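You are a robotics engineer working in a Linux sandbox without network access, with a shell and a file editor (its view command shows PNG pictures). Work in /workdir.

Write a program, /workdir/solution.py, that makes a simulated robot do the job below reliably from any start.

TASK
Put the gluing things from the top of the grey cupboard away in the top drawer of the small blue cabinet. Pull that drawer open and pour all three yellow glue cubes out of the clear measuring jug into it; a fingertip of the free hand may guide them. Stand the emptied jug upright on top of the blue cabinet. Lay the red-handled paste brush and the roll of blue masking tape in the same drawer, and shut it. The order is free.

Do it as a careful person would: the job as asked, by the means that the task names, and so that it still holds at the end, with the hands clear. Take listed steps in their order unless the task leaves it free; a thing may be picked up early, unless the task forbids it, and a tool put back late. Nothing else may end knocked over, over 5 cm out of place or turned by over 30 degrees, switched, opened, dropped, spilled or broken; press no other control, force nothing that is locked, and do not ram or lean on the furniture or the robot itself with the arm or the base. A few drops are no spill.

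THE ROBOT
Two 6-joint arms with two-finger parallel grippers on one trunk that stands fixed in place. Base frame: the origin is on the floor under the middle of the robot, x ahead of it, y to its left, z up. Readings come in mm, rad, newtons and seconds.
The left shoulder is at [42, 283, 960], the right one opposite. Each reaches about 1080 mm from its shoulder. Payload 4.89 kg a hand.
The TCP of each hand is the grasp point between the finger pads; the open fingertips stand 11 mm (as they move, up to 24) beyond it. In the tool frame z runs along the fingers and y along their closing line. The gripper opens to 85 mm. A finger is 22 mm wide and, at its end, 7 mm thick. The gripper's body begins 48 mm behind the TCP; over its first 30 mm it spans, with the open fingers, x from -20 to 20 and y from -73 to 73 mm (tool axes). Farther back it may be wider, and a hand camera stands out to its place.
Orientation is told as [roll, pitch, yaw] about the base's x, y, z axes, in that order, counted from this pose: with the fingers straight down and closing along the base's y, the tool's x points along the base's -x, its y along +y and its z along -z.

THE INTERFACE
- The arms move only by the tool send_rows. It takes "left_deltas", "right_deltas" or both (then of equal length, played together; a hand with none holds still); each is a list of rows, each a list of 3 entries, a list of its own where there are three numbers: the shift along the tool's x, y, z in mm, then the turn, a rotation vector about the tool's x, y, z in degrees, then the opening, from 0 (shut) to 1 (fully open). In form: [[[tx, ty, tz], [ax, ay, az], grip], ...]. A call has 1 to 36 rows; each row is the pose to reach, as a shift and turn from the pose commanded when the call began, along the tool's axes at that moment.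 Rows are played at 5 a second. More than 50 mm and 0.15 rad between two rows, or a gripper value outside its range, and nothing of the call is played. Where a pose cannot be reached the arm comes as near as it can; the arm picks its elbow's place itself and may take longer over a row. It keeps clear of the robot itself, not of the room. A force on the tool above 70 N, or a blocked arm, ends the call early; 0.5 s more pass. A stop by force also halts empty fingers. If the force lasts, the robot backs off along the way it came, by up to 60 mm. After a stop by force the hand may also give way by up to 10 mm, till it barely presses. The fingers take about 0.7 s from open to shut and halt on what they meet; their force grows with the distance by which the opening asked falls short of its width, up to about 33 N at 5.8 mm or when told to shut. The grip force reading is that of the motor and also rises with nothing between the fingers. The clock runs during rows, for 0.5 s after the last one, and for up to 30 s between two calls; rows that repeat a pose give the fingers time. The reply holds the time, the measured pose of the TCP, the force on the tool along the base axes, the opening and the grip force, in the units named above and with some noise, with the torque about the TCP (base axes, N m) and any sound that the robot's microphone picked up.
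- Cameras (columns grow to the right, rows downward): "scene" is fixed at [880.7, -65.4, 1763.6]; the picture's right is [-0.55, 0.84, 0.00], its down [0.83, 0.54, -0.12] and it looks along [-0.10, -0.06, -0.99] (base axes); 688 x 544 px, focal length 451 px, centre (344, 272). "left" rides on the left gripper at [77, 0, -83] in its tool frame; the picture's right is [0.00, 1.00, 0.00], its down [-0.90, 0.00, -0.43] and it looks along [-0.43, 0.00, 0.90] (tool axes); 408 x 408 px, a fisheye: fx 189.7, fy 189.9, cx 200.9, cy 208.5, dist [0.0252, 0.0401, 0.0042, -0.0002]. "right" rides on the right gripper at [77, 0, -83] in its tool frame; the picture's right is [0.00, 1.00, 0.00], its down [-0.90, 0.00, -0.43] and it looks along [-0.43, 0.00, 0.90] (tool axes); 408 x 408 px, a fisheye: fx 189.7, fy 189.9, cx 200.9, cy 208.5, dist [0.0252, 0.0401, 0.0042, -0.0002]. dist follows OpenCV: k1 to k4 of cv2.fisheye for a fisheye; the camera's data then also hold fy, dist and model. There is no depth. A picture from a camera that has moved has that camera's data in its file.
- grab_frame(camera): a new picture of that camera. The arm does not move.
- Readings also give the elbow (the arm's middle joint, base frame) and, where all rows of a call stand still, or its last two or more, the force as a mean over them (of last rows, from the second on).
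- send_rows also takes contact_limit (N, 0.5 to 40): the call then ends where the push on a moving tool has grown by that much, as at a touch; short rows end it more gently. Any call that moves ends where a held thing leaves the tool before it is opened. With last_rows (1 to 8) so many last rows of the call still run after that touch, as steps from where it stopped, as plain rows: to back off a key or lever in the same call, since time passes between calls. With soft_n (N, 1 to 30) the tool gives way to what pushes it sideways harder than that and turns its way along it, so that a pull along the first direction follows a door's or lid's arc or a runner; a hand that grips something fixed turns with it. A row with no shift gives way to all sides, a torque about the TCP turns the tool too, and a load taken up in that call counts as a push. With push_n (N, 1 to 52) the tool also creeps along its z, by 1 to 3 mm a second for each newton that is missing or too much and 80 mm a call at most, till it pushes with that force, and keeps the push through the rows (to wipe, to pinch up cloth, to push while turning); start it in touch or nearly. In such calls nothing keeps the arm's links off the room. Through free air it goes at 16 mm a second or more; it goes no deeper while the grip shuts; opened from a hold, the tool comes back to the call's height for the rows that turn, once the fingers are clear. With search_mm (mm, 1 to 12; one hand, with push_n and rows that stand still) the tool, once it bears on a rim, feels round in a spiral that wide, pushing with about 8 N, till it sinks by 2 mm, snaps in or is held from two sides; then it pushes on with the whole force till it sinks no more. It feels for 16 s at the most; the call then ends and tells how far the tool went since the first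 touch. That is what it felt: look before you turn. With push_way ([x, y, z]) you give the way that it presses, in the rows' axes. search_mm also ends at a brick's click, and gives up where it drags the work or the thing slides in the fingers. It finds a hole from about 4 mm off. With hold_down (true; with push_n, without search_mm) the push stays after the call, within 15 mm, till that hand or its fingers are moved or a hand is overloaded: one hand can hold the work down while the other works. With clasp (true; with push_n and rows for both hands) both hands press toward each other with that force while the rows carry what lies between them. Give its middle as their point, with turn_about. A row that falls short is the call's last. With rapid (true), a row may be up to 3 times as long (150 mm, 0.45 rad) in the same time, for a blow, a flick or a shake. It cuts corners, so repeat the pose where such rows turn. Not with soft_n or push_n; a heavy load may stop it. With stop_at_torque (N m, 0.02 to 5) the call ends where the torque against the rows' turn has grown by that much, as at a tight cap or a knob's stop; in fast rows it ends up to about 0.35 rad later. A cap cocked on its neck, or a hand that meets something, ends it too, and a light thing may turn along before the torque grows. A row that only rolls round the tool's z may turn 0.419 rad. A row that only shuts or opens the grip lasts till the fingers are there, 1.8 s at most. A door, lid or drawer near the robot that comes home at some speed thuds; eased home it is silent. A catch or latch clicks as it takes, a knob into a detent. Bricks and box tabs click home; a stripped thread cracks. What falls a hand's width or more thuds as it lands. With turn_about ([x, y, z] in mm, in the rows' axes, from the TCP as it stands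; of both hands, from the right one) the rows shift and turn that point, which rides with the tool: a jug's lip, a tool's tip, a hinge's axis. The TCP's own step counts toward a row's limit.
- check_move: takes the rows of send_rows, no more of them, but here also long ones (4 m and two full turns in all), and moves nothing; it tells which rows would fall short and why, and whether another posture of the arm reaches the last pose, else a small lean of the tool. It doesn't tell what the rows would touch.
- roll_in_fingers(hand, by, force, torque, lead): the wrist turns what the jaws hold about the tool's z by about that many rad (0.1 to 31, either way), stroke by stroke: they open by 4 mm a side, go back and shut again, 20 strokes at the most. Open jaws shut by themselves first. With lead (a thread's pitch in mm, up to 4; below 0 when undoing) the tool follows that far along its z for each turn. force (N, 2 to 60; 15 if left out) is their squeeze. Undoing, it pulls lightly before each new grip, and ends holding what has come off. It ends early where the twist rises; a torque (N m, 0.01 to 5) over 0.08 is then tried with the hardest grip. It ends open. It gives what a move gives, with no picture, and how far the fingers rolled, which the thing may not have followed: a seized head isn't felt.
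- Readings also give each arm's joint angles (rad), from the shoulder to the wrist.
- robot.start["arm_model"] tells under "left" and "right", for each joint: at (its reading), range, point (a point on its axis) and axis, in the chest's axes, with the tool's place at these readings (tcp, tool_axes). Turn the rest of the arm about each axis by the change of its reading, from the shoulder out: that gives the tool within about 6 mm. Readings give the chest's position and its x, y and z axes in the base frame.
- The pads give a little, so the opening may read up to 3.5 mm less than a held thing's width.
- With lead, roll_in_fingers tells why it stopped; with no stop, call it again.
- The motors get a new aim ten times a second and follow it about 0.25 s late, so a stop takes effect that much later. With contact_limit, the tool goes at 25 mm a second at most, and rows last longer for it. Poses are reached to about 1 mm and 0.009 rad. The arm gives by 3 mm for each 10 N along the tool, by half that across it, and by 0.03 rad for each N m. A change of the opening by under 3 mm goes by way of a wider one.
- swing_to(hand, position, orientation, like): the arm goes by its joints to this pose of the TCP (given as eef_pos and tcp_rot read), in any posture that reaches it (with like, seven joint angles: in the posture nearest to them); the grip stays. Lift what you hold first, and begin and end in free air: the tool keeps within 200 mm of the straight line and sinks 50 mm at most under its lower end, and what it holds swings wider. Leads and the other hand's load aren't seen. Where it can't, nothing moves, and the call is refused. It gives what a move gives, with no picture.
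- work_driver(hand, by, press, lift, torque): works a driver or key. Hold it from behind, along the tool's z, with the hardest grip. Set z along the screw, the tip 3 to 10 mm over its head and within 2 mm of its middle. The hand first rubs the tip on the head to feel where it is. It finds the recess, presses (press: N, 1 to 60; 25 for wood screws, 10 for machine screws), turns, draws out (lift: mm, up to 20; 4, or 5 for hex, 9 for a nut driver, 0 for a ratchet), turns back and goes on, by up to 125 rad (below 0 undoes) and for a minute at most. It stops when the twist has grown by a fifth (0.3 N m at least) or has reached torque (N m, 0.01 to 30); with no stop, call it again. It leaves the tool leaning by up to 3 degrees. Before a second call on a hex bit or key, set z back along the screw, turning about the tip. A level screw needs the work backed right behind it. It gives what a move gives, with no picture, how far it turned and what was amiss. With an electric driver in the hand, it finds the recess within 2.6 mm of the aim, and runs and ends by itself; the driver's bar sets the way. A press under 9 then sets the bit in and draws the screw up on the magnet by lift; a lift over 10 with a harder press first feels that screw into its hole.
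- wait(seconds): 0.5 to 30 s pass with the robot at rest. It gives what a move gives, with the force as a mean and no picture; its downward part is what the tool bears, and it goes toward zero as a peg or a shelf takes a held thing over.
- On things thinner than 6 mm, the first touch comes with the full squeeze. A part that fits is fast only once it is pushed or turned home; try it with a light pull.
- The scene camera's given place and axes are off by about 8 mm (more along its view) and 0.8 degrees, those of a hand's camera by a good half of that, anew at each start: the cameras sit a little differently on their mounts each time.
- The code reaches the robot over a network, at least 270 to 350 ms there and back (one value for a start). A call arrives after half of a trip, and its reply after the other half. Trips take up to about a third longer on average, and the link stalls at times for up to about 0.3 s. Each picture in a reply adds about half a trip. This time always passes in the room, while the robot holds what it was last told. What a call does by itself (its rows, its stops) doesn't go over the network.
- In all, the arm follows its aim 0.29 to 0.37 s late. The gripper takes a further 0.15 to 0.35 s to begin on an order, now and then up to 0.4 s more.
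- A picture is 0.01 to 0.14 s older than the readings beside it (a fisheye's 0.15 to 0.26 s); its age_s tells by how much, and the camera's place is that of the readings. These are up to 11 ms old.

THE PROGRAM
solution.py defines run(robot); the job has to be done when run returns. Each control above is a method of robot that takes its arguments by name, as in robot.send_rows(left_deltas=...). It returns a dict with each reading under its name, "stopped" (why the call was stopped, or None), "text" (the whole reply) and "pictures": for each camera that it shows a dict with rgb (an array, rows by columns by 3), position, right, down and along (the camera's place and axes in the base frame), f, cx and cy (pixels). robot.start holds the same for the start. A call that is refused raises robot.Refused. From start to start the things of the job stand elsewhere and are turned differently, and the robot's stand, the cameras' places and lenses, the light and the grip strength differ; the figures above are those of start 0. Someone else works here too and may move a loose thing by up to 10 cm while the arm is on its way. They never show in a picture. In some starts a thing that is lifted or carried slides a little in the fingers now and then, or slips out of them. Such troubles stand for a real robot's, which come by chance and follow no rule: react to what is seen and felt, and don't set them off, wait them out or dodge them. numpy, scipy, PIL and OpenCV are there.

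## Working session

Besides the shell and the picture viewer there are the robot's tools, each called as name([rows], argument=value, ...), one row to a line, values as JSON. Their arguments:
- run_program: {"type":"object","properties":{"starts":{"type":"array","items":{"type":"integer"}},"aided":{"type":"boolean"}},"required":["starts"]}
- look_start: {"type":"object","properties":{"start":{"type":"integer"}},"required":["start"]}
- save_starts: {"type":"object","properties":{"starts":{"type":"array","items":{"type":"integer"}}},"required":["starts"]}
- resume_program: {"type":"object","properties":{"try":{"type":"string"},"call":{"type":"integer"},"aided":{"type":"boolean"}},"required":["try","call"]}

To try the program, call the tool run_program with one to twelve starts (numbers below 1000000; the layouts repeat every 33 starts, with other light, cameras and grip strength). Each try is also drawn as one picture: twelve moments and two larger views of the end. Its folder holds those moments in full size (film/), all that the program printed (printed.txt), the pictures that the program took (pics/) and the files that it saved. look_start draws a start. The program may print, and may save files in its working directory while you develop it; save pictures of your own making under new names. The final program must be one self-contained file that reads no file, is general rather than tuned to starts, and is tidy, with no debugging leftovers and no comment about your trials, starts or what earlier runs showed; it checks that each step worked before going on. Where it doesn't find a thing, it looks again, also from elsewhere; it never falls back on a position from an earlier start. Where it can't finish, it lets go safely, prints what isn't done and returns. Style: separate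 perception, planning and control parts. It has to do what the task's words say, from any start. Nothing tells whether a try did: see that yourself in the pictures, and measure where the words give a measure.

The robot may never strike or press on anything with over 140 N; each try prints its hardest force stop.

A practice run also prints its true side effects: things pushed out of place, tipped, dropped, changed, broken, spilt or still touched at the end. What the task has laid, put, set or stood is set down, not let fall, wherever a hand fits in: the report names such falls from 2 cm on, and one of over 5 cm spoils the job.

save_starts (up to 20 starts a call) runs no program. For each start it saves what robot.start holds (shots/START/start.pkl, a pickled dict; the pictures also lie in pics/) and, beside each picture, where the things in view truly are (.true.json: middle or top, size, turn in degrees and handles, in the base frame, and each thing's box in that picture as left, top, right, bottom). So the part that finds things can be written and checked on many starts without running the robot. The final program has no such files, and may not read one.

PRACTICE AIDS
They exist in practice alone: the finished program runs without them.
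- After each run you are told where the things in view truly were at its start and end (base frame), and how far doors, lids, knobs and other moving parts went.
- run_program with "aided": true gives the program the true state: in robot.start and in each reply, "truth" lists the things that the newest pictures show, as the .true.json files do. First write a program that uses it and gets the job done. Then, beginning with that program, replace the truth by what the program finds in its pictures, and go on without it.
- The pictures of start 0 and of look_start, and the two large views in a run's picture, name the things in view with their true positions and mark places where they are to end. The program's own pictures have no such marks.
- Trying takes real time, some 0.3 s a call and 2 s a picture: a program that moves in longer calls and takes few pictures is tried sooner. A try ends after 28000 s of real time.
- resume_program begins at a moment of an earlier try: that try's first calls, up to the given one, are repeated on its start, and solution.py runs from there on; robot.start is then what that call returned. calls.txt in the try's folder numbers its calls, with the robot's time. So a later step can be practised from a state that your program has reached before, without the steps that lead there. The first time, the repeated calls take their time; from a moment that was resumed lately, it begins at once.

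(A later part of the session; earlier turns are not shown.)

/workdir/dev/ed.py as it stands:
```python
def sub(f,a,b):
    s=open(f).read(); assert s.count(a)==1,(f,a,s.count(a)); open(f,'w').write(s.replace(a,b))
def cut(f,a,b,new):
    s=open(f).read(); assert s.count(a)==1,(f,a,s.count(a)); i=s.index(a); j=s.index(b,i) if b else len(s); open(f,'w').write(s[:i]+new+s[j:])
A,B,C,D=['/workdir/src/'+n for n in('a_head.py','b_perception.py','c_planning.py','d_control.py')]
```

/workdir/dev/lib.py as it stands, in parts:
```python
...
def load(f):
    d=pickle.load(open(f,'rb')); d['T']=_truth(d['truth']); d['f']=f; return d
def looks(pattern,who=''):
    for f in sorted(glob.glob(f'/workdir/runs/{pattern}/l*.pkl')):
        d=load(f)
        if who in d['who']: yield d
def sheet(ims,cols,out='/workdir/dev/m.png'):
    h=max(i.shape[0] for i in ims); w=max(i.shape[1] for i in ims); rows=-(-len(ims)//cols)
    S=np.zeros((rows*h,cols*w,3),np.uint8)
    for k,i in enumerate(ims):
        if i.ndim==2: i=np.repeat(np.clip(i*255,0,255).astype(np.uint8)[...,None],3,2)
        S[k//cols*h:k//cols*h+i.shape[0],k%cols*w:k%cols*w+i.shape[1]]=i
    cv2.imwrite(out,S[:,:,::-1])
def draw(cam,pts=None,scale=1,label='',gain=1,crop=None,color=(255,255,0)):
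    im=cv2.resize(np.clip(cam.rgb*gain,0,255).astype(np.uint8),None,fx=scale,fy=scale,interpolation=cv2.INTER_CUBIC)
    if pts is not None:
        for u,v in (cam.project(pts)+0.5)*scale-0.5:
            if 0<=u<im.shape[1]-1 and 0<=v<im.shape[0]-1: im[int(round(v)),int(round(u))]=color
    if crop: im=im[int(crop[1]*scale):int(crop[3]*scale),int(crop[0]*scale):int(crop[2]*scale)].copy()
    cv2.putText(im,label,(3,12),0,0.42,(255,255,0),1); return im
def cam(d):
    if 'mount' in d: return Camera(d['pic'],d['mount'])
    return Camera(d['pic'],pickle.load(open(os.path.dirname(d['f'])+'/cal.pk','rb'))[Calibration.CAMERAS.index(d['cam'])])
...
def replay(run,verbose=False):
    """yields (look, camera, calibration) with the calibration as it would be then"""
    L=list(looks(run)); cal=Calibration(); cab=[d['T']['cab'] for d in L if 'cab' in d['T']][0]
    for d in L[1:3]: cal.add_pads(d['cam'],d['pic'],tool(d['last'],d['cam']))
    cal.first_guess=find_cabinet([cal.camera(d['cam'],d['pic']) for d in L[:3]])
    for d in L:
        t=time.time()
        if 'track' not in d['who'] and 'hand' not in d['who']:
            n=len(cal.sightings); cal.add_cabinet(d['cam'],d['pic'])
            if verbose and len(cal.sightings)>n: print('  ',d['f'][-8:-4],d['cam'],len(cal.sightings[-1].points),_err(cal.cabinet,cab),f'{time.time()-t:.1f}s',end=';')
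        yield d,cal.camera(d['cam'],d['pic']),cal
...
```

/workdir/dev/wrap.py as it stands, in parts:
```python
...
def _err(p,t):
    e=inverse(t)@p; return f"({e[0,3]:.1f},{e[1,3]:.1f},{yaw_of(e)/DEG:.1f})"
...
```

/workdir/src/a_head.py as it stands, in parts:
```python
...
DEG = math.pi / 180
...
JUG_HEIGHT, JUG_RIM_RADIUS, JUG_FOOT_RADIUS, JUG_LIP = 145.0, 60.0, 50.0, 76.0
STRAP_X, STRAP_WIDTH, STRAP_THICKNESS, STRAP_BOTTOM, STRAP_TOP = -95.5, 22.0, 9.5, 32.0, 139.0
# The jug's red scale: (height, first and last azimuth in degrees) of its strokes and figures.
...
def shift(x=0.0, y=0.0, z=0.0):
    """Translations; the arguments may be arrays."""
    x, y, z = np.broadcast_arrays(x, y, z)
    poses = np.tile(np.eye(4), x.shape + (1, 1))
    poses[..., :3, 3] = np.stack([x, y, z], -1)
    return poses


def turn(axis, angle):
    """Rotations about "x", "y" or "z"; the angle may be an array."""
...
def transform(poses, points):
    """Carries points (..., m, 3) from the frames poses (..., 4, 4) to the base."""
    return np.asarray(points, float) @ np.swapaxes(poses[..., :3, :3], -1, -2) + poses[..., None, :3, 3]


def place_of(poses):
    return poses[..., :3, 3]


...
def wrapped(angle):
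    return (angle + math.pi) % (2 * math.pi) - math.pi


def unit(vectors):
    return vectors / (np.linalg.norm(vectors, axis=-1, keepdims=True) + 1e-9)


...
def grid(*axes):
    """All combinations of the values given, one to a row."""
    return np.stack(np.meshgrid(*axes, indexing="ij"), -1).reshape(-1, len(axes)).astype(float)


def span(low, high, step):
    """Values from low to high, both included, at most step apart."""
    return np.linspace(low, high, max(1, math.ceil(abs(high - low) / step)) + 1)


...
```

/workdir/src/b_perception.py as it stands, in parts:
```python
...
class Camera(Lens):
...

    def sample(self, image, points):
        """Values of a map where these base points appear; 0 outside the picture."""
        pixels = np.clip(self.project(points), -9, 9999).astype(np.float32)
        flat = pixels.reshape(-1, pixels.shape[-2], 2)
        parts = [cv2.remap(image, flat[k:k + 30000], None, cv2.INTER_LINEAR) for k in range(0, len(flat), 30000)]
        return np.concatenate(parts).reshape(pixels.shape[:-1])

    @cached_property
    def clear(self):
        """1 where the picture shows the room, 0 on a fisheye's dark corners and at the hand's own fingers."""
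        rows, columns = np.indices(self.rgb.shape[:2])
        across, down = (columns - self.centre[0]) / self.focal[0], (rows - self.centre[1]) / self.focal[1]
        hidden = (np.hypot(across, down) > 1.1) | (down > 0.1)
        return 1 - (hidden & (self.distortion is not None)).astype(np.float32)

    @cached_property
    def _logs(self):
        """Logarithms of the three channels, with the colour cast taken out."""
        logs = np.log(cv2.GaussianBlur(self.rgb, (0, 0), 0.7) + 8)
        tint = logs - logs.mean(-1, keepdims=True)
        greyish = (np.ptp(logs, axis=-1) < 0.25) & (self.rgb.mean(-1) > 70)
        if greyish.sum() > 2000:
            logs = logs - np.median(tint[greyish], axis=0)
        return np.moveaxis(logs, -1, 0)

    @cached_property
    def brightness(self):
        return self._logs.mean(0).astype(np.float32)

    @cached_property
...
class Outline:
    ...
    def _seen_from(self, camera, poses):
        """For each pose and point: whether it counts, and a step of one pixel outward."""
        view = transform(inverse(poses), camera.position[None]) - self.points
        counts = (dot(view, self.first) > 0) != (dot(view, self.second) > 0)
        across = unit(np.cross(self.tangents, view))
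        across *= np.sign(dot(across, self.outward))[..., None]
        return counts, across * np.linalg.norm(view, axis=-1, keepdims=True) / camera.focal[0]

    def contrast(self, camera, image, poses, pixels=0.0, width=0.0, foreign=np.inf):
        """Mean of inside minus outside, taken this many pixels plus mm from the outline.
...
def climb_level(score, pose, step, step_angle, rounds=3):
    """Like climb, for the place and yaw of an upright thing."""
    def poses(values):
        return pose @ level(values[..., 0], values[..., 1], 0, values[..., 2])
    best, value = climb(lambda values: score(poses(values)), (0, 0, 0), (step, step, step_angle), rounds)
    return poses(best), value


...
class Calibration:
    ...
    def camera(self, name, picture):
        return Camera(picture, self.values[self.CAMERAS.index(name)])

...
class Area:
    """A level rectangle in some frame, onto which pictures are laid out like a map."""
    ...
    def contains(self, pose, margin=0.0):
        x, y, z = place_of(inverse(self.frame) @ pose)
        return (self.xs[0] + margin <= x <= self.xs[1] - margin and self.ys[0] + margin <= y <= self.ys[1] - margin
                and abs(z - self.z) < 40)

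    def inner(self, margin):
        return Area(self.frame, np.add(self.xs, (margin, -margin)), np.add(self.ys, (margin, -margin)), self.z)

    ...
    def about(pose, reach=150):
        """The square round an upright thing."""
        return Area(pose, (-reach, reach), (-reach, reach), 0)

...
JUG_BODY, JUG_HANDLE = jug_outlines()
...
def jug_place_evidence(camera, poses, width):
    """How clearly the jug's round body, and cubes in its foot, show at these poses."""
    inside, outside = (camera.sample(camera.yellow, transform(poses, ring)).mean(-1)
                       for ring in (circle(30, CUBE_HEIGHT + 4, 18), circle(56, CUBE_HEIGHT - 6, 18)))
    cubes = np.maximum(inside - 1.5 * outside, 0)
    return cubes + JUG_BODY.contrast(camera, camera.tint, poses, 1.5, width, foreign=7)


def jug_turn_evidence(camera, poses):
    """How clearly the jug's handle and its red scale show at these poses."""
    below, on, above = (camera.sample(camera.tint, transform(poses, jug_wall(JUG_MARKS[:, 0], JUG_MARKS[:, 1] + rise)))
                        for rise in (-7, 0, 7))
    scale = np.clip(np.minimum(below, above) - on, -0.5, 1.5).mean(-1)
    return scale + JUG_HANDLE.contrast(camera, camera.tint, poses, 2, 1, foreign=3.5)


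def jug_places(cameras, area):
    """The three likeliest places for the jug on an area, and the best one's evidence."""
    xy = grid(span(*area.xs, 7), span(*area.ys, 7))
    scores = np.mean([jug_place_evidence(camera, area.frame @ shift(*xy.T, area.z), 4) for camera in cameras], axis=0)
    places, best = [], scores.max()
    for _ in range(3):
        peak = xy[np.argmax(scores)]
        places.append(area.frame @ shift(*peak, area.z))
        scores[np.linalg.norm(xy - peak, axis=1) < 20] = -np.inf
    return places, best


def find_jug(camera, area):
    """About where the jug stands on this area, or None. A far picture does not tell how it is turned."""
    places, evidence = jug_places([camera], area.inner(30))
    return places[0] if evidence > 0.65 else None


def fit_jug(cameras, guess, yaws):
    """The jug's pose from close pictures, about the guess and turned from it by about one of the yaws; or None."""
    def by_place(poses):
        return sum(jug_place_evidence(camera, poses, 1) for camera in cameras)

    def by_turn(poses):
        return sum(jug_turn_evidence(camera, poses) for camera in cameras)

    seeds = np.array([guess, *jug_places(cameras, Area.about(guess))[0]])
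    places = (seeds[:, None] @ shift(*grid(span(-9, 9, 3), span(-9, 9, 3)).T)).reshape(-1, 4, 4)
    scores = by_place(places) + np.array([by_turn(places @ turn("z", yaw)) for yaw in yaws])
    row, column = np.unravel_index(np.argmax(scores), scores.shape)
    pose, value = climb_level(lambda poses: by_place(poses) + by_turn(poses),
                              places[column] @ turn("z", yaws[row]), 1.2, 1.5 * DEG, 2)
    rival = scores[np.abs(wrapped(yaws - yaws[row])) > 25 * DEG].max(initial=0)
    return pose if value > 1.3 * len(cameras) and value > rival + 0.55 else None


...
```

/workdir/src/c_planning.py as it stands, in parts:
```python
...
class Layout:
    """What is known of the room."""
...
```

```bash
cd /workdir; cp src/b_perception.py dev/b_old.py; cat > /tmp/e.py <<'E'
exec(open('/workdir/dev/ed.py').read())
cut(B,'''    @cached_property
    def _logs(self):''','''    @cached_property
    def brightness''','''    @cached_property
    def _cast(self):
        """The colour cast, as logarithms of the three channels' gains."""
        logs = np.log(cv2.GaussianBlur(self.rgb, (0, 0), 0.7) + 8)
        greyish = logs[(np.ptp(logs, axis=-1) < 0.25) & (self.rgb.mean(-1) > 70)]
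        if len(greyish) < 2000:
            return np.zeros(3, np.float32)
        return np.median(greyish - greyish.mean(-1, keepdims=True), axis=0)

    @cached_property
    def _logs(self):
        """Logarithms of the three channels, with the colour cast taken out."""
        return np.moveaxis(np.log(cv2.GaussianBlur(self.rgb, (0, 0), 0.7) + 8) - self._cast, -1, 0)

''')
cut(B,'''    @cached_property
    def tint(self):''','''    @cached_property
    def darkness''','''    @cached_property
    def tint(self):
        """Greenness, in steps of about what the jug's clear plastic adds to grey."""
        r, g, b = np.moveaxis((cv2.GaussianBlur(self.rgb, (0, 0), 0.9) + 8) * np.exp(-self._cast), -1, 0)
        return (g - (r + b) / 2) / 2

    @cached_property
    def veil(self):
        """Rises by about 1 where the jug's plastic draws whatever lies behind it toward its own tint."""
        return -VK * np.log(np.abs(self.tint - VJ) + VE)

''')
E
python3 /tmp/e.py
cat > dev/t_j8.py <<'E'
exec(open('/workdir/dev/lib.py').read().split("if __name__")[0])
VK,VJ,VE=4,3,1
DS=[load(f) for f in pickle.load(open('/tmp/jugs.pk','rb'))]
import collections
for VJ,VE in ((3,1),(3.5,1),(4,1),(4,2),(3,2),(5,1)):
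    S=collections.defaultdict(list)
    for d in DS:
        c=cam(d); J=d['T']['jug']; w=d['who'].split('<')[0]
        for k,o,px in(('body',JUG_BODY,1.5),('handle',JUG_HANDLE,2)):
            counts,ac=o._seen_from(c,J); ac=px*ac+unit(ac); a,b=transform(J,o.points-ac),transform(J,o.points+ac)
            ok=counts&(c.sample(c.clear,b[None])[0]>.99)
            S[w,k].append((c.sample(c.veil,a[None])[0]-c.sample(c.veil,b[None])[0])[ok])
    print(VJ,VE)
    for k,v in sorted(S.items()): print('  ',k,np.percentile(np.concatenate(v),[5,25,50,75,95]))
E
python3 dev/t_j8.py
```

```text
3 1
   ('_inspect_jug', 'body') [0.22 0.68 0.96 1.28 1.87]
   ('_inspect_jug', 'handle') [-0.72  0.35  0.83  1.26  1.95]
   ('_track', 'body') [-0.28  0.47  0.85  1.25  2.06]
   ('_track', 'handle') [-1.04  0.09  0.66  1.13  1.95]
   ('survey_cabinet', 'body') [0.11 0.77 1.05 1.65 2.27]
   ('survey_cabinet', 'handle') [-0.99  0.28  0.68  1.02  1.36]
   ('survey_cupboard', 'body') [-0.18  0.59  0.92  1.23  2.05]
   ('survey_cupboard', 'handle') [-1.99  0.08  0.6   1.01  2.47]
3.5 1
   ('_inspect_jug', 'body') [0.2  0.59 0.83 1.12 1.59]
   ('_inspect_jug', 'handle') [-0.62  0.31  0.72  1.11  1.73]
   ('_track', 'body') [-0.26  0.42  0.75  1.1   1.79]
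   ('_track', 'handle') [-0.94  0.08  0.59  1.01  1.83]
   ('survey_cabinet', 'body') [0.1  0.73 0.98 1.54 2.12]
   ('survey_cabinet', 'handle') [-0.92  0.25  0.64  0.96  1.27]
   ('survey_cupboard', 'body') [-0.16  0.52  0.82  1.09  1.89]
   ('survey_cupboard', 'handle') [-2.37  0.08  0.52  0.92  2.58]
4 1
   ('_inspect_jug', 'body') [0.18 0.53 0.74 0.99 1.38]
   ('_inspect_jug', 'handle') [-0.55  0.28  0.65  1.    1.54]
   ('_track', 'body') [-0.24  0.37  0.66  0.98  1.59]
   ('_track', 'handle') [-0.85  0.07  0.54  0.92  1.76]
   ('survey_cabinet', 'body') [0.09 0.69 0.92 1.45 1.99]
   ('survey_cabinet', 'handle') [-0.85  0.24  0.6   0.91  1.19]
   ('survey_cupboard', 'body') [-0.17  0.46  0.73  0.99  1.72]
   ('survey_cupboard', 'handle') [-2.14  0.08  0.47  0.88  2.69]
4 2
   ('_inspect_jug', 'body') [0.14 0.43 0.61 0.81 1.13]
   ('_inspect_jug', 'handle') [-0.46  0.23  0.54  0.83  1.28]
   ('_track', 'body') [-0.2   0.31  0.55  0.82  1.31]
   ('_track', 'handle') [-0.69  0.06  0.44  0.76  1.48]
   ('survey_cabinet', 'body') [0.08 0.62 0.83 1.31 1.78]
   ('survey_cabinet', 'handle') [-0.73  0.21  0.54  0.82  1.08]
   ('survey_cupboard', 'body') [-0.15  0.39  0.61  0.83  1.43]
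   ('survey_cupboard', 'handle') [-1.48  0.07  0.38  0.69  1.92]
3 2
   ('_inspect_jug', 'body') [0.18 0.53 0.74 0.99 1.38]
   ('_inspect_jug', 'handle') [-0.55  0.28  0.65  1.    1.54]
   ('_track', 'body') [-0.22  0.37  0.67  0.99  1.6 ]
   ('_track', 'handle') [-0.79  0.08  0.53  0.89  1.56]
   ('survey_cabinet', 'body') [0.09 0.69 0.92 1.45 1.99]
   ('survey_cabinet', 'handle') [-0.85  0.24  0.6   0.91  1.19]
   ('survey_cupboard', 'body') [-0.15  0.47  0.73  0.99  1.61]
   ('survey_cupboard', 'handle') [-1.45  0.06  0.46  0.77  1.88]
5 1
   ('_inspect_jug', 'body') [0.14 0.43 0.61 0.81 1.13]
   ('_inspect_jug', 'handle') [-0.46  0.23  0.54  0.83  1.28]
   ('_track', 'body') [-0.24  0.3   0.54  0.81  1.29]
   ('_track', 'handle') [-0.71  0.06  0.45  0.78  2.02]
   ('survey_cabinet', 'body') [0.08 0.62 0.83 1.31 1.78]
   ('survey_cabinet', 'handle') [-0.73  0.21  0.54  0.82  1.08]
   ('survey_cupboard', 'body') [-0.16  0.38  0.61  0.84  1.5 ]
   ('survey_cupboard', 'handle') [-2.26  0.03  0.37  0.69  2.97]
```

```bash
cd /workdir; cat > /tmp/e.py <<'E'
exec(open('/workdir/dev/ed.py').read())
sub(B,"return -VK * np.log(np.abs(self.tint - VJ) + VE)","return -4 * np.log(np.abs(self.tint - JUG_TINT) + 1)")
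sub(A,"STRAP_X, STRAP_WIDTH","JUG_TINT = 3.0\nSTRAP_X, STRAP_WIDTH")
sub(B,"JUG_BODY.contrast(camera, camera.tint, poses, 1.5, width, foreign=7)","JUG_BODY.contrast(camera, camera.veil, poses, 1.5, width, foreign=FB)")
sub(B,"return cubes + JUG_BODY","return CW * cubes + JUG_BODY")
sub(B,"JUG_HANDLE.contrast(camera, camera.tint, poses, 2, 1, foreign=3.5)","JUG_HANDLE.contrast(camera, camera.veil, poses, 2, 1, foreign=FH)")
E
python3 /tmp/e.py
cat > dev/t_j9.py <<'E'
exec(open('/workdir/dev/lib.py').read().split("if __name__")[0])
DS=[]
for d in looks('01[12]*','survey_'):
    w=d['who'].split('<')[0]
    if w in('survey_cupboard','survey_cabinet'): DS.append(d)
import collections
for FB,CW in ((3,2),(2.5,2),(4,2)):
    S=collections.defaultdict(list)
    for d in DS:
        c=cam(d); T=d['T']; L=Layout(**d['layout']); w=d['who'].split('<')[0]
        area=(L.cupboard_top if 'cupboard' in w else L.cabinet_top); A_=area.inner(30)
        xy = grid(span(*A_.xs, 7), span(*A_.ys, 7)); P=A_.frame @ shift(*xy.T, A_.z)
        s=jug_place_evidence(c,P,4); there='jug' in T and area.contains(T['jug'])
        if there:
            dist=np.linalg.norm(place_of(P-T['jug'])[:,:2],axis=1)
            S[w,'true'].append(s[dist<12].max()); S[w,'err'].append(dist[s.argmax()])
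            S[w,'false'].append(s[dist>100].max(initial=0))
        else: S[w,'false'].append(s.max())
    print(FB,CW)
    for k,v in sorted(S.items()): print('  ',k,len(v),np.percentile(v,[0,10,50,90,100]))
E
time python3 dev/t_j9.py
```

```text
3 2
   ('survey_cabinet', 'err') 16 [ 0.18  1.06  3.49  5.1  10.53]
   ('survey_cabinet', 'false') 17 [0.16 0.17 0.2  0.29 0.9 ]
   ('survey_cabinet', 'true') 16 [0.53 0.75 0.88 0.93 0.94]
   ('survey_cupboard', 'err') 33 [0.15 2.3  4.38 7.22 8.99]
   ('survey_cupboard', 'false') 71 [0.29 0.33 0.37 0.43 0.51]
   ('survey_cupboard', 'true') 33 [1.53 1.56 1.68 1.81 2.  ]
2.5 2
   ('survey_cabinet', 'err') 16 [ 0.18  2.01  4.15  8.45 10.53]
   ('survey_cabinet', 'false') 17 [0.16 0.16 0.21 0.29 0.82]
   ('survey_cabinet', 'true') 16 [0.56 0.74 0.84 0.89 0.94]
   ('survey_cupboard', 'err') 33 [ 1.92  3.01  5.27  7.3  12.47]
   ('survey_cupboard', 'false') 71 [0.3  0.32 0.35 0.41 0.49]
   ('survey_cupboard', 'true') 33 [1.51 1.57 1.68 1.8  1.98]
4 2
   ('survey_cabinet', 'err') 16 [0.18 1.06 3.05 4.13 4.79]
   ('survey_cabinet', 'false') 17 [0.15 0.16 0.19 0.29 0.9 ]
   ('survey_cabinet', 'true') 16 [0.6  0.75 0.9  0.93 0.94]
   ('survey_cupboard', 'err') 33 [0.15 2.3  4.38 7.16 7.3 ]
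   ('survey_cupboard', 'false') 71 [0.35 0.37 0.42 0.49 0.56]
   ('survey_cupboard', 'true') 33 [1.52 1.57 1.68 1.86 2.02]
real	5m41.319s
user	4m28.534s
sys	1m12.620s
```

```bash
cd /workdir; cat > dev/t_j9.py <<'E'
exec(open('/workdir/dev/lib.py').read().split("if __name__")[0])
FB,CW=3.5,2
ims=[]
for d in looks('01[12]*','survey_'):
    w=d['who'].split('<')[0]
    if w not in('survey_cupboard','survey_cabinet'): continue
    c=cam(d); T=d['T']; L=Layout(**d['layout'])
    area=(L.cupboard_top if 'cupboard' in w else L.cabinet_top); A_=area.inner(30)
    there='jug' in T and area.contains(T['jug'])
    if there and 'cupboard' in w: continue
    xy = grid(span(*A_.xs, 7), span(*A_.ys, 7)); P=A_.frame @ shift(*xy.T, A_.z); t=time.time()
    s=jug_place_evidence(c,P,4); k=s.argmax(); r=s[np.linalg.norm(xy-xy[k],axis=1)>70].max()
    print(w[7:10],there,f'{s[k]:.2f} {r:.2f} {s[k]-r:.2f}',d['f'][17:],f'{time.time()-t:.1f}s')
    if 'cabinet' in w and (s[k]<0.8 or not there): ims.append(draw(c,transform(P[k],JUG_BODY.points[-54:]),label=d['f'][17:]))
sheet(ims,3)
E
time python3 dev/t_j9.py | sort -k1,2 -k3,3n | awk '{printf "%s | ", $0} NR%3==0{print ""}'
```

```text
cab False 0.90 0.23 0.67 _start28/l087.pkl 0.9s | cab True 0.60 0.22 0.37 _start13/l062.pkl 0.8s | cab True 0.75 0.17 0.58 _start3/l064.pkl 0.7s | 
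cab True 0.75 0.28 0.47 _start8/l067.pkl 0.9s | cab True 0.80 0.19 0.62 _start13/l078.pkl 1.1s | cab True 0.88 0.20 0.68 _start24/l069.pkl 1.0s | 
cab True 0.88 0.21 0.67 _start1/l066.pkl 0.8s | cab True 0.89 0.21 0.68 _start30/l060.pkl 0.9s | cab True 0.90 0.20 0.69 _start31/l093.pkl 0.5s | 
cab True 0.90 0.21 0.69 _start25/l061.pkl 0.9s | cab True 0.91 0.32 0.59 _start26/l061.pkl 0.8s | cab True 0.92 0.19 0.73 _start24/l353.pkl 0.9s | 
cab True 0.92 0.19 0.73 _start5/l071.pkl 0.9s | cab True 0.92 0.19 0.74 _start6/l061.pkl 0.8s | cab True 0.92 0.20 0.72 _start15/l055.pkl 0.8s | 
cab True 0.93 0.18 0.75 _start16/l065.pkl 0.7s | cab True 0.94 0.22 0.72 _start20/l066.pkl 0.6s | cup False 0.34 0.32 0.02 _start24/l121.pkl 3.6s | 
cup False 0.35 0.32 0.03 _start31/l145.pkl 2.4s | cup False 0.35 0.32 0.03 _start5/l078.pkl 2.9s | cup False 0.37 0.34 0.03 _start24/l076.pkl 2.8s | 
cup False 0.37 0.34 0.03 _start31/l108.pkl 2.0s | cup False 0.37 0.35 0.02 _start31/l121.pkl 1.7s | cup False 0.37 0.37 0.00 _start15/l062.pkl 2.8s | 
cup False 0.38 0.32 0.05 _start26/l068.pkl 2.9s | cup False 0.38 0.34 0.04 _start31/l098.pkl 2.1s | cup False 0.38 0.35 0.04 _start25/l090.pkl 2.7s | 
cup False 0.39 0.30 0.09 _start24/l099.pkl 2.7s | cup False 0.39 0.35 0.04 _start13/l069.pkl 3.3s | cup False 0.39 0.35 0.05 _start16/l072.pkl 2.8s | 
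cup False 0.39 0.36 0.03 _start15/l110.pkl 2.6s | cup False 0.39 0.36 0.03 _start25/l066.pkl 3.3s | cup False 0.39 0.37 0.02 _start16/l094.pkl 2.5s | 
cup False 0.39 0.38 0.00 _start15/l081.pkl 2.7s | cup False 0.40 0.33 0.06 _start5/l102.pkl 2.7s | cup False 0.40 0.34 0.05 _start30/l092.pkl 2.5s | 
cup False 0.40 0.34 0.06 _start3/l071.pkl 2.7s | cup False 0.40 0.37 0.04 _start13/l108.pkl 2.4s | cup False 0.40 0.38 0.02 _start26/l093.pkl 2.5s | 
cup False 0.40 0.39 0.01 _start13/l071.pkl 3.0s | cup False 0.41 0.35 0.07 _start3/l095.pkl 3.1s | cup False 0.42 0.36 0.05 _start8/l074.pkl 2.8s | 
cup False 0.44 0.37 0.07 _start8/l098.pkl 2.4s | cup False 0.44 0.41 0.03 _start30/l067.pkl 3.2s | cup False 0.44 0.42 0.02 _start16/l102.pkl 3.1s | 
cup False 0.45 0.39 0.07 _start1/l098.pkl 3.0s | cup False 0.47 0.36 0.11 _start1/l073.pkl 2.8s | cup False 0.47 0.39 0.09 _start28/l118.pkl 3.0s | 
cup False 0.47 0.41 0.06 _start6/l066.pkl 2.8s | cup False 0.48 0.31 0.17 _start20/l097.pkl 2.6s | cup False 0.49 0.35 0.14 _start20/l073.pkl 3.5s | 
cup False 0.49 0.42 0.06 _start6/l091.pkl 2.6s | cup False 0.49 0.42 0.07 _start28/l094.pkl 2.7s | cup False 0.49 0.43 0.06 _start13/l084.pkl 3.2s | 
cup False 0.54 0.39 0.15 _start13/l064.pkl 3.1s | 
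real	2m6.029s
user	1m24.391s
sys	0m21.645s
```

View /workdir/dev/m.png

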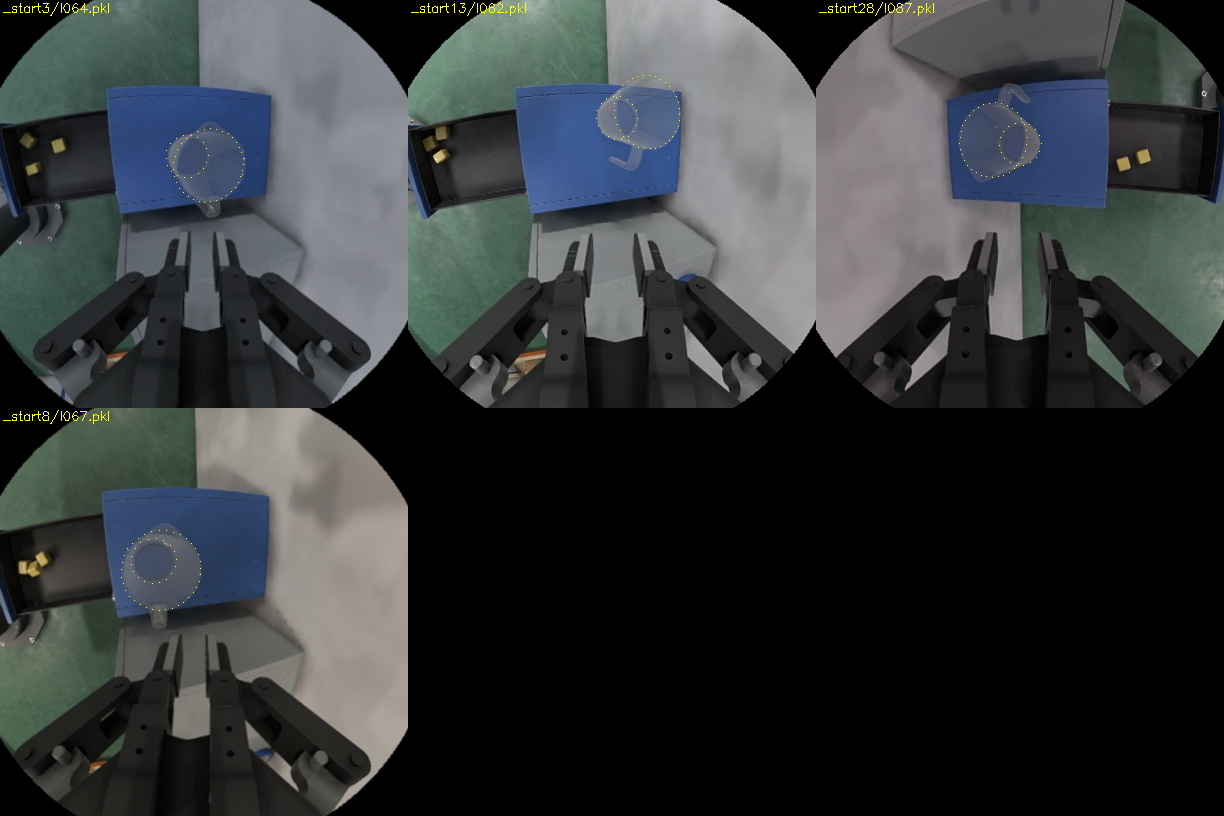

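```bash
cd /workdir; cat > /tmp/e.py <<'E'
exec(open('/workdir/dev/ed.py').read())
sub(B,"foreign=FB","foreign=3.5"); sub(B,"CW * cubes","2 * cubes"); sub(B,"foreign=FH","foreign=3")
cut(B,"def jug_places","def fit_jug",'''def jug_places(cameras, area):
    """The three likeliest places for the jug on an area, and the best one's lead in evidence over all far from it."""
    xy = grid(span(*area.xs, 7), span(*area.ys, 7))
    scores = np.mean([jug_place_evidence(camera, area.frame @ shift(*xy.T, area.z), 4) for camera in cameras], axis=0)
    places, lead = [], scores.max() - scores[np.linalg.norm(xy - xy[np.argmax(scores)], axis=1) > 70].max()
    for _ in range(3):
        peak = xy[np.argmax(scores)]
        places.append(area.frame @ shift(*peak, area.z))
        scores[np.linalg.norm(xy - peak, axis=1) < 20] = -np.inf
    return places, lead


def find_jug(camera, area):
    """About where the jug stands on this area, or None. A far picture does not tell how it is turned."""
    places, lead = jug_places([camera], area.inner(30))
    return places[0] if lead > 0.27 else None


''')
E
python3 /tmp/e.py
cat > dev/t_j10.py <<'E'
exec(open('/workdir/dev/lib.py').read().split("if __name__")[0])
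def fit(cameras, guess, yaws):
    def by_place(poses): return sum(jug_place_evidence(camera, poses, 1) for camera in cameras)
    def by_turn(poses): return sum(jug_turn_evidence(camera, poses) for camera in cameras)
    seeds = np.array([guess, *jug_places(cameras, Area.about(guess))[0]])
    places = (seeds[:, None] @ shift(*grid(span(-9, 9, 3), span(-9, 9, 3)).T)).reshape(-1, 4, 4)
    scores = by_place(places) + np.array([by_turn(places @ turn("z", yaw)) for yaw in yaws])
    row, column = np.unravel_index(np.argmax(scores), scores.shape)
    pose, value = climb_level(lambda poses: by_place(poses) + by_turn(poses), places[column] @ turn("z", yaws[row]), 1.2, 1.5 * DEG, 2)
    rival = scores[np.abs(wrapped(yaws - yaws[row])) > 25 * DEG].max(initial=0)
    return pose,value,rival
for f in pickle.load(open('/tmp/jugs.pk','rb')):
    d=load(f); w=d['who'].split('<')[0]
    if w!=sys.argv[1]: continue
    c=cam(d); J=d['T']['jug']; G=J@shift(4,-3)@turn('z',(0.03 if w=='_track' else 1))
    p,v,r=fit([c],G,np.arange(0,360,4)*DEG if w!='_track' else span(-12,12,3)*DEG)
    print(f[17:],_err(p,J),f'{v:.2f} {v-r:.2f} true {jug_place_evidence(c,J[None],1)[0]:.2f}+{jug_turn_evidence(c,J[None])[0]:.2f}',flush=True)
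E
(python3 dev/t_j10.py _inspect_jug > /tmp/a.txt &  python3 dev/t_j10.py _track > /tmp/b.txt; wait); cat /tmp/a.txt; echo; cat /tmp/b.txt
```

```text
_start1/l030.pkl (-0.6,0.7,-0.2) 3.87 1.48 true 2.03+1.78
_start15/l023.pkl (0.6,0.3,0.4) 4.11 1.44 true 2.13+1.93
_start24/l033.pkl (-0.1,1.6,0.4) 3.71 1.28 true 1.84+1.68
_start3/l029.pkl (-0.6,0.3,0.4) 4.03 1.51 true 1.99+1.99
_start13/l030.pkl (-0.7,-0.7,0.4) 4.19 1.61 true 2.05+2.08
_start16/l029.pkl (-1.0,0.2,0.4) 3.75 1.47 true 1.91+1.74
_start20/l030.pkl (0.7,0.8,0.3) 3.47 1.19 true 1.94+1.51
_start24/l036.pkl (-0.3,1.8,-1.2) 3.92 1.36 true 1.88+1.89
_start24/l047.pkl (-1.3,1.4,-0.9) 3.85 1.34 true 1.85+1.90
_start24/l068.pkl (0.2,0.7,-1.8) 3.58 1.20 true 1.93+1.55
_start24/l089.pkl (-1.6,-0.2,-1.2) 3.67 1.26 true 1.95+1.60
_start24/l109.pkl (-1.0,0.2,-1.2) 3.53 1.19 true 1.93+1.49
_start24/l127.pkl (-1.0,0.7,-1.8) 3.45 1.20 true 1.88+1.43
_start24/l145.pkl (-1.5,0.3,-1.2) 3.39 1.17 true 1.86+1.51
_start24/l211.pkl (-1.0,0.2,-1.2) 3.41 1.05 true 1.93+1.40
_start24/l233.pkl (-1.0,0.2,-1.2) 3.23 0.79 true 1.85+1.32
_start24/l255.pkl (-0.6,0.7,-0.8) 3.29 0.83 true 1.87+1.38
_start24/l273.pkl (-0.3,0.3,-1.1) 3.40 0.99 true 1.93+1.42
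_start24/l295.pkl (-1.1,-0.2,-1.8) 3.55 1.12 true 1.90+1.53
_start24/l317.pkl (-0.3,0.3,-0.2) 3.44 1.02 true 1.91+1.53
_start25/l028.pkl (-0.0,1.0,0.1) 4.02 1.48 true 2.10+1.89
_start26/l023.pkl (-1.5,0.3,-0.8) 3.84 1.29 true 2.01+1.74
_start28/l029.pkl (-1.5,1.4,-2.1) 3.96 1.33 true 2.05+1.79
_start28/l051.pkl (-0.6,0.7,-0.2) 3.82 1.41 true 1.95+1.81
_start30/l027.pkl (-0.3,1.0,-0.2) 3.78 1.37 true 1.97+1.74
_start31/l030.pkl (-0.3,2.0,0.4) 4.05 1.54 true 2.04+1.88
_start31/l038.pkl (-1.5,1.5,-0.2) 4.00 1.49 true 2.01+1.78
_start31/l059.pkl (1.0,-0.5,-0.3) 3.93 1.45 true 2.04+1.84
_start5/l035.pkl (-0.3,0.7,0.4) 3.76 1.31 true 2.04+1.70
_start6/l029.pkl (-0.8,0.7,-0.3) 3.59 1.39 true 1.88+1.68
_start8/l030.pkl (0.0,0.3,1.3) 3.91 1.58 true 1.93+1.93

_start1/l036.pkl (-0.3,1.6,2.3) 3.91 3.91 true 1.77+1.96
_start1/l038.pkl (-0.3,1.6,1.1) 3.05 3.05 true 1.21+1.45
_start1/l040.pkl (-2.0,2.1,-0.4) 2.31 2.31 true 0.96+0.81
_start15/l031.pkl (0.4,-0.8,-1.9) 3.98 3.98 true 1.69+2.22
_start15/l033.pkl (0.8,-0.2,1.1) 3.65 3.65 true 1.45+2.08
_start15/l035.pkl (0.9,0.6,1.1) 3.59 3.59 true 1.24+2.22
_start24/l039.pkl (-0.1,1.1,-0.7) 2.95 2.95 true 1.61+1.10
_start24/l041.pkl (1.8,1.1,2.3) 2.75 2.75 true 1.71+0.78
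_start24/l043.pkl (-0.1,1.1,-2.5) 2.04 2.04 true 1.21+0.32
_start3/l034.pkl (2.1,0.4,0.5) 3.75 3.75 true 1.84+1.57
_start3/l036.pkl (2.0,0.7,1.7) 3.05 3.05 true 1.48+1.22
_start3/l038.pkl (1.7,1.1,0.5) 2.21 2.21 true 1.10+0.81
_start13/l036.pkl (0.9,1.6,-1.3) 3.99 3.99 true 1.80+1.94
_start13/l038.pkl (1.9,1.6,-0.7) 3.13 3.13 true 1.14+1.43
_start13/l040.pkl (2.7,1.2,1.7) 2.60 2.60 true 1.02+0.88
_start16/l038.pkl (-1.6,0.3,0.8) 3.96 3.96 true 1.96+1.82
_start16/l040.pkl (-2.6,0.8,0.2) 3.69 3.69 true 1.67+1.61
_start16/l042.pkl (-2.6,0.3,-0.4) 2.41 2.41 true 1.02+1.03
_start20/l035.pkl (3.1,-0.6,1.4) 3.70 3.70 true 1.86+1.62
_start20/l037.pkl (0.2,-0.1,-2.2) 2.73 2.73 true 1.28+1.39
_start20/l039.pkl (2.1,-0.1,1.7) 2.26 2.26 true 1.17+0.97
_start24/l039.pkl (0.4,-0.8,-1.3) 2.26 2.26 true 1.92+0.27
_start24/l041.pkl (1.0,-1.9,-1.9) 1.94 1.94 true 1.57+0.25
_start24/l049.pkl (-1.2,-1.9,1.7) 2.21 2.21 true 1.74+0.25
_start24/l051.pkl (-1.7,-0.8,-1.3) 2.12 2.12 true 1.68+0.26
_start24/l053.pkl (-1.3,-0.1,1.1) 1.92 1.92 true 1.49+0.34
_start24/l075.pkl (-2.1,-2.3,-2.8) 2.64 2.64 true 1.37+1.00
_start24/l077.pkl (-1.8,-0.7,1.4) 2.20 2.20 true 0.96+1.12
_start24/l079.pkl (0.9,-1.1,2.3) 1.80 1.80 true 0.78+0.90
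_start24/l095.pkl (2.0,-1.7,3.8) 2.58 2.58 true 1.41+0.98
_start24/l097.pkl (-1.1,-0.7,-0.1) 2.22 2.22 true 1.00+1.01
_start24/l099.pkl (-0.9,-0.6,-0.4) 1.87 1.87 true 0.78+0.94
_start24/l115.pkl (1.4,-0.1,3.2) 2.50 2.50 true 1.29+0.85
_start24/l117.pkl (-0.1,-0.5,-0.4) 1.94 1.94 true 1.12+0.71
_start24/l133.pkl (-1.0,-1.2,-3.4) 2.59 2.59 true 1.51+0.89
_start24/l135.pkl (-1.0,-1.2,2.3) 1.90 1.90 true 1.18+0.61
_start24/l151.pkl (0.2,-1.6,-2.8) 2.60 2.60 true 1.44+0.92
_start24/l153.pkl (-2.1,-0.2,-0.7) 2.19 2.19 true 0.84+1.09
_start24/l214.pkl (-0.9,0.7,-1.3) 2.96 2.96 true 1.85+0.82
_start24/l216.pkl (-1.5,1.1,-1.3) 3.42 3.42 true 1.66+1.18
_start24/l218.pkl (-2.0,1.2,-1.9) 3.35 3.35 true 1.59+1.56
_start24/l236.pkl (-1.0,1.1,-1.9) 2.79 2.79 true 1.71+0.64
_start24/l238.pkl (-1.0,1.6,-1.3) 3.32 3.32 true 1.69+0.88
_start24/l240.pkl (-0.6,1.5,-1.3) 3.42 3.42 true 1.61+1.28
_start24/l261.pkl (1.4,-0.6,1.7) 2.64 2.64 true 1.58+0.84
_start24/l263.pkl (0.9,-0.6,1.1) 2.06 2.06 true 1.20+0.70
_start24/l276.pkl (-0.6,0.8,-0.7) 3.00 3.00 true 1.85+0.91
_start24/l278.pkl (-0.1,1.1,-1.9) 3.29 3.29 true 1.73+1.21
_start24/l280.pkl (-0.8,1.1,-0.1) 3.36 3.36 true 1.64+1.46
_start24/l298.pkl (-0.6,0.4,-2.8) 2.86 2.86 true 1.75+0.95
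_start24/l300.pkl (-0.8,1.1,-1.9) 3.23 3.23 true 1.68+0.95
_start24/l302.pkl (-1.3,0.9,-1.3) 3.34 3.34 true 1.61+1.43
_start24/l323.pkl (0.1,-1.6,-2.5) 3.18 3.18 true 1.69+1.26
_start24/l325.pkl (-1.8,0.8,0.8) 2.38 2.38 true 0.99+1.12
_start24/l327.pkl (0.4,-0.1,-0.4) 2.00 2.00 true 1.01+0.95
_start25/l034.pkl (0.6,0.4,2.9) 3.42 3.42 true 1.84+1.50
_start25/l036.pkl (0.2,0.4,-1.3) 2.60 2.60 true 1.77+0.76
_start25/l038.pkl (0.9,-0.1,-4.3) 1.77 1.77 true 1.03+0.72
_start26/l029.pkl (-0.8,0.9,-1.3) 3.86 3.86 true 1.85+1.96
_start26/l031.pkl (-0.1,0.8,1.4) 2.90 2.90 true 1.06+1.77
_start26/l033.pkl (-0.4,0.5,1.4) 2.06 2.06 true 0.77+1.20
_start28/l032.pkl (-0.7,0.6,-1.9) 2.22 2.22 true 1.75+0.34
_start28/l034.pkl (0.4,0.9,0.2) 2.47 2.47 true 1.72+0.58
_start28/l036.pkl (-1.8,0.4,2.9) 2.59 2.59 true 1.62+0.76
_start28/l060.pkl (-2.1,1.5,0.8) 3.77 3.77 true 1.78+1.75
_start28/l062.pkl (-1.9,1.0,2.6) 3.06 3.06 true 1.27+1.41
_start28/l064.pkl (-2.4,0.8,5.3) 2.36 2.36 true 0.97+0.93
_start30/l034.pkl (-1.0,0.9,-1.3) 4.02 4.02 true 1.67+2.27
_start30/l036.pkl (-1.3,1.1,0.2) 3.72 3.72 true 1.38+2.24
_start30/l038.pkl (0.4,1.1,1.7) 3.47 3.47 true 1.28+2.10
_start31/l033.pkl (-3.3,-0.4,-10.0) 2.23 2.23 true 2.12+-0.28
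_start31/l040.pkl (-2.5,-2.0,-0.4) 2.51 2.51 true 1.93+0.21
_start31/l042.pkl (-2.1,-0.9,-0.4) 2.42 2.42 true 1.96+0.26
_start31/l044.pkl (-1.6,-1.4,0.2) 2.30 2.30 true 1.82+0.31
_start31/l066.pkl (-1.3,1.0,-1.3) 3.78 3.78 true 1.90+1.76
_start31/l068.pkl (-0.3,-0.9,-0.4) 3.38 3.38 true 1.28+2.10
_start31/l070.pkl (0.7,-0.8,0.8) 3.10 3.10 true 0.95+2.09
_start5/l041.pkl (2.3,0.4,-0.1) 3.81 3.81 true 1.77+1.73
_start5/l043.pkl (2.1,1.2,-0.7) 2.88 2.88 true 1.06+1.45
_start5/l045.pkl (1.2,1.1,0.2) 2.34 2.34 true 0.90+1.12
_start6/l035.pkl (2.1,0.4,1.7) 3.81 3.81 true 1.79+1.85
_start6/l037.pkl (2.7,-0.0,1.1) 3.19 3.19 true 1.26+1.74
_start6/l039.pkl (3.1,0.4,2.3) 2.19 2.19 true 0.96+0.99
_start8/l035.pkl (0.7,-0.6,-0.1) 3.86 3.86 true 1.73+2.10
_start8/l037.pkl (1.2,-0.8,1.1) 3.09 3.09 true 1.13+1.89
_start8/l039.pkl (-0.3,-0.1,0.2) 2.17 2.17 true 0.87+1.23
```

```bash
cd /workdir; cat dev/packs.py; grep -c crowded runs/01[12]*/log.txt | tr '\n' ' '; python3 dev/packs.py '01[12]*'
```

```text
exec(open('/workdir/dev/lib.py').read().split("if __name__")[0])
ims=[]
for r in sorted(sum((glob.glob('/workdir/runs/'+p) for p in sys.argv[1:]),[])):
    r=os.path.basename(r); L=list(looks(r)); ds=[d for d in L if 'survey_drawer' in d['who']]
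    if not ds: continue
    d=ds[-1]; c=cam(d); lay=d['layout']; f=lay['cabinet']@shift(-200-lay['opening']); T=d['T']
    im=rect(c,f,(-10,330),(-125,125),540,1,2,r[4:]+' '+' '.join(f"{n[0]}{T[n][2,3]-516:.0f}/{T[n+'_tilt']}" for n in('brush','tape') if n in T))
    for p in L:
        if '_ch<_pour' in p['who'] and p['T'].get('jug_tilt',0)>100:
            J=tool(p['last'],p['cam'])@inverse(p['held'][1]); a,b=transform(inverse(f)@J,[(76,0,145),(76,0,190)])
            cv2.arrowedLine(im,(int(a[0]+10),int(125-a[1])),(int(b[0]+10),int(125-b[1])),(0,255,0),1)
    ims.append(im)
sheet(ims,4)
runs/011_start1/log.txt:0 runs/011_start15/log.txt:1 runs/011_start24/log.txt:2 runs/011_start3/log.txt:1 runs/012_start13/log.txt:0 runs/012_start16/log.txt:0 runs/012_start20/log.txt:1 runs/012_start24/log.txt:0 runs/012_start25/log.txt:0 runs/012_start26/log.txt:1 runs/012_start28/log.txt:1 runs/012_start30/log.txt:0 runs/012_start31/log.txt:0 runs/012_start5/log.txt:1 runs/012_start6/log.txt:0 runs/012_start8/log.txt:1 
```

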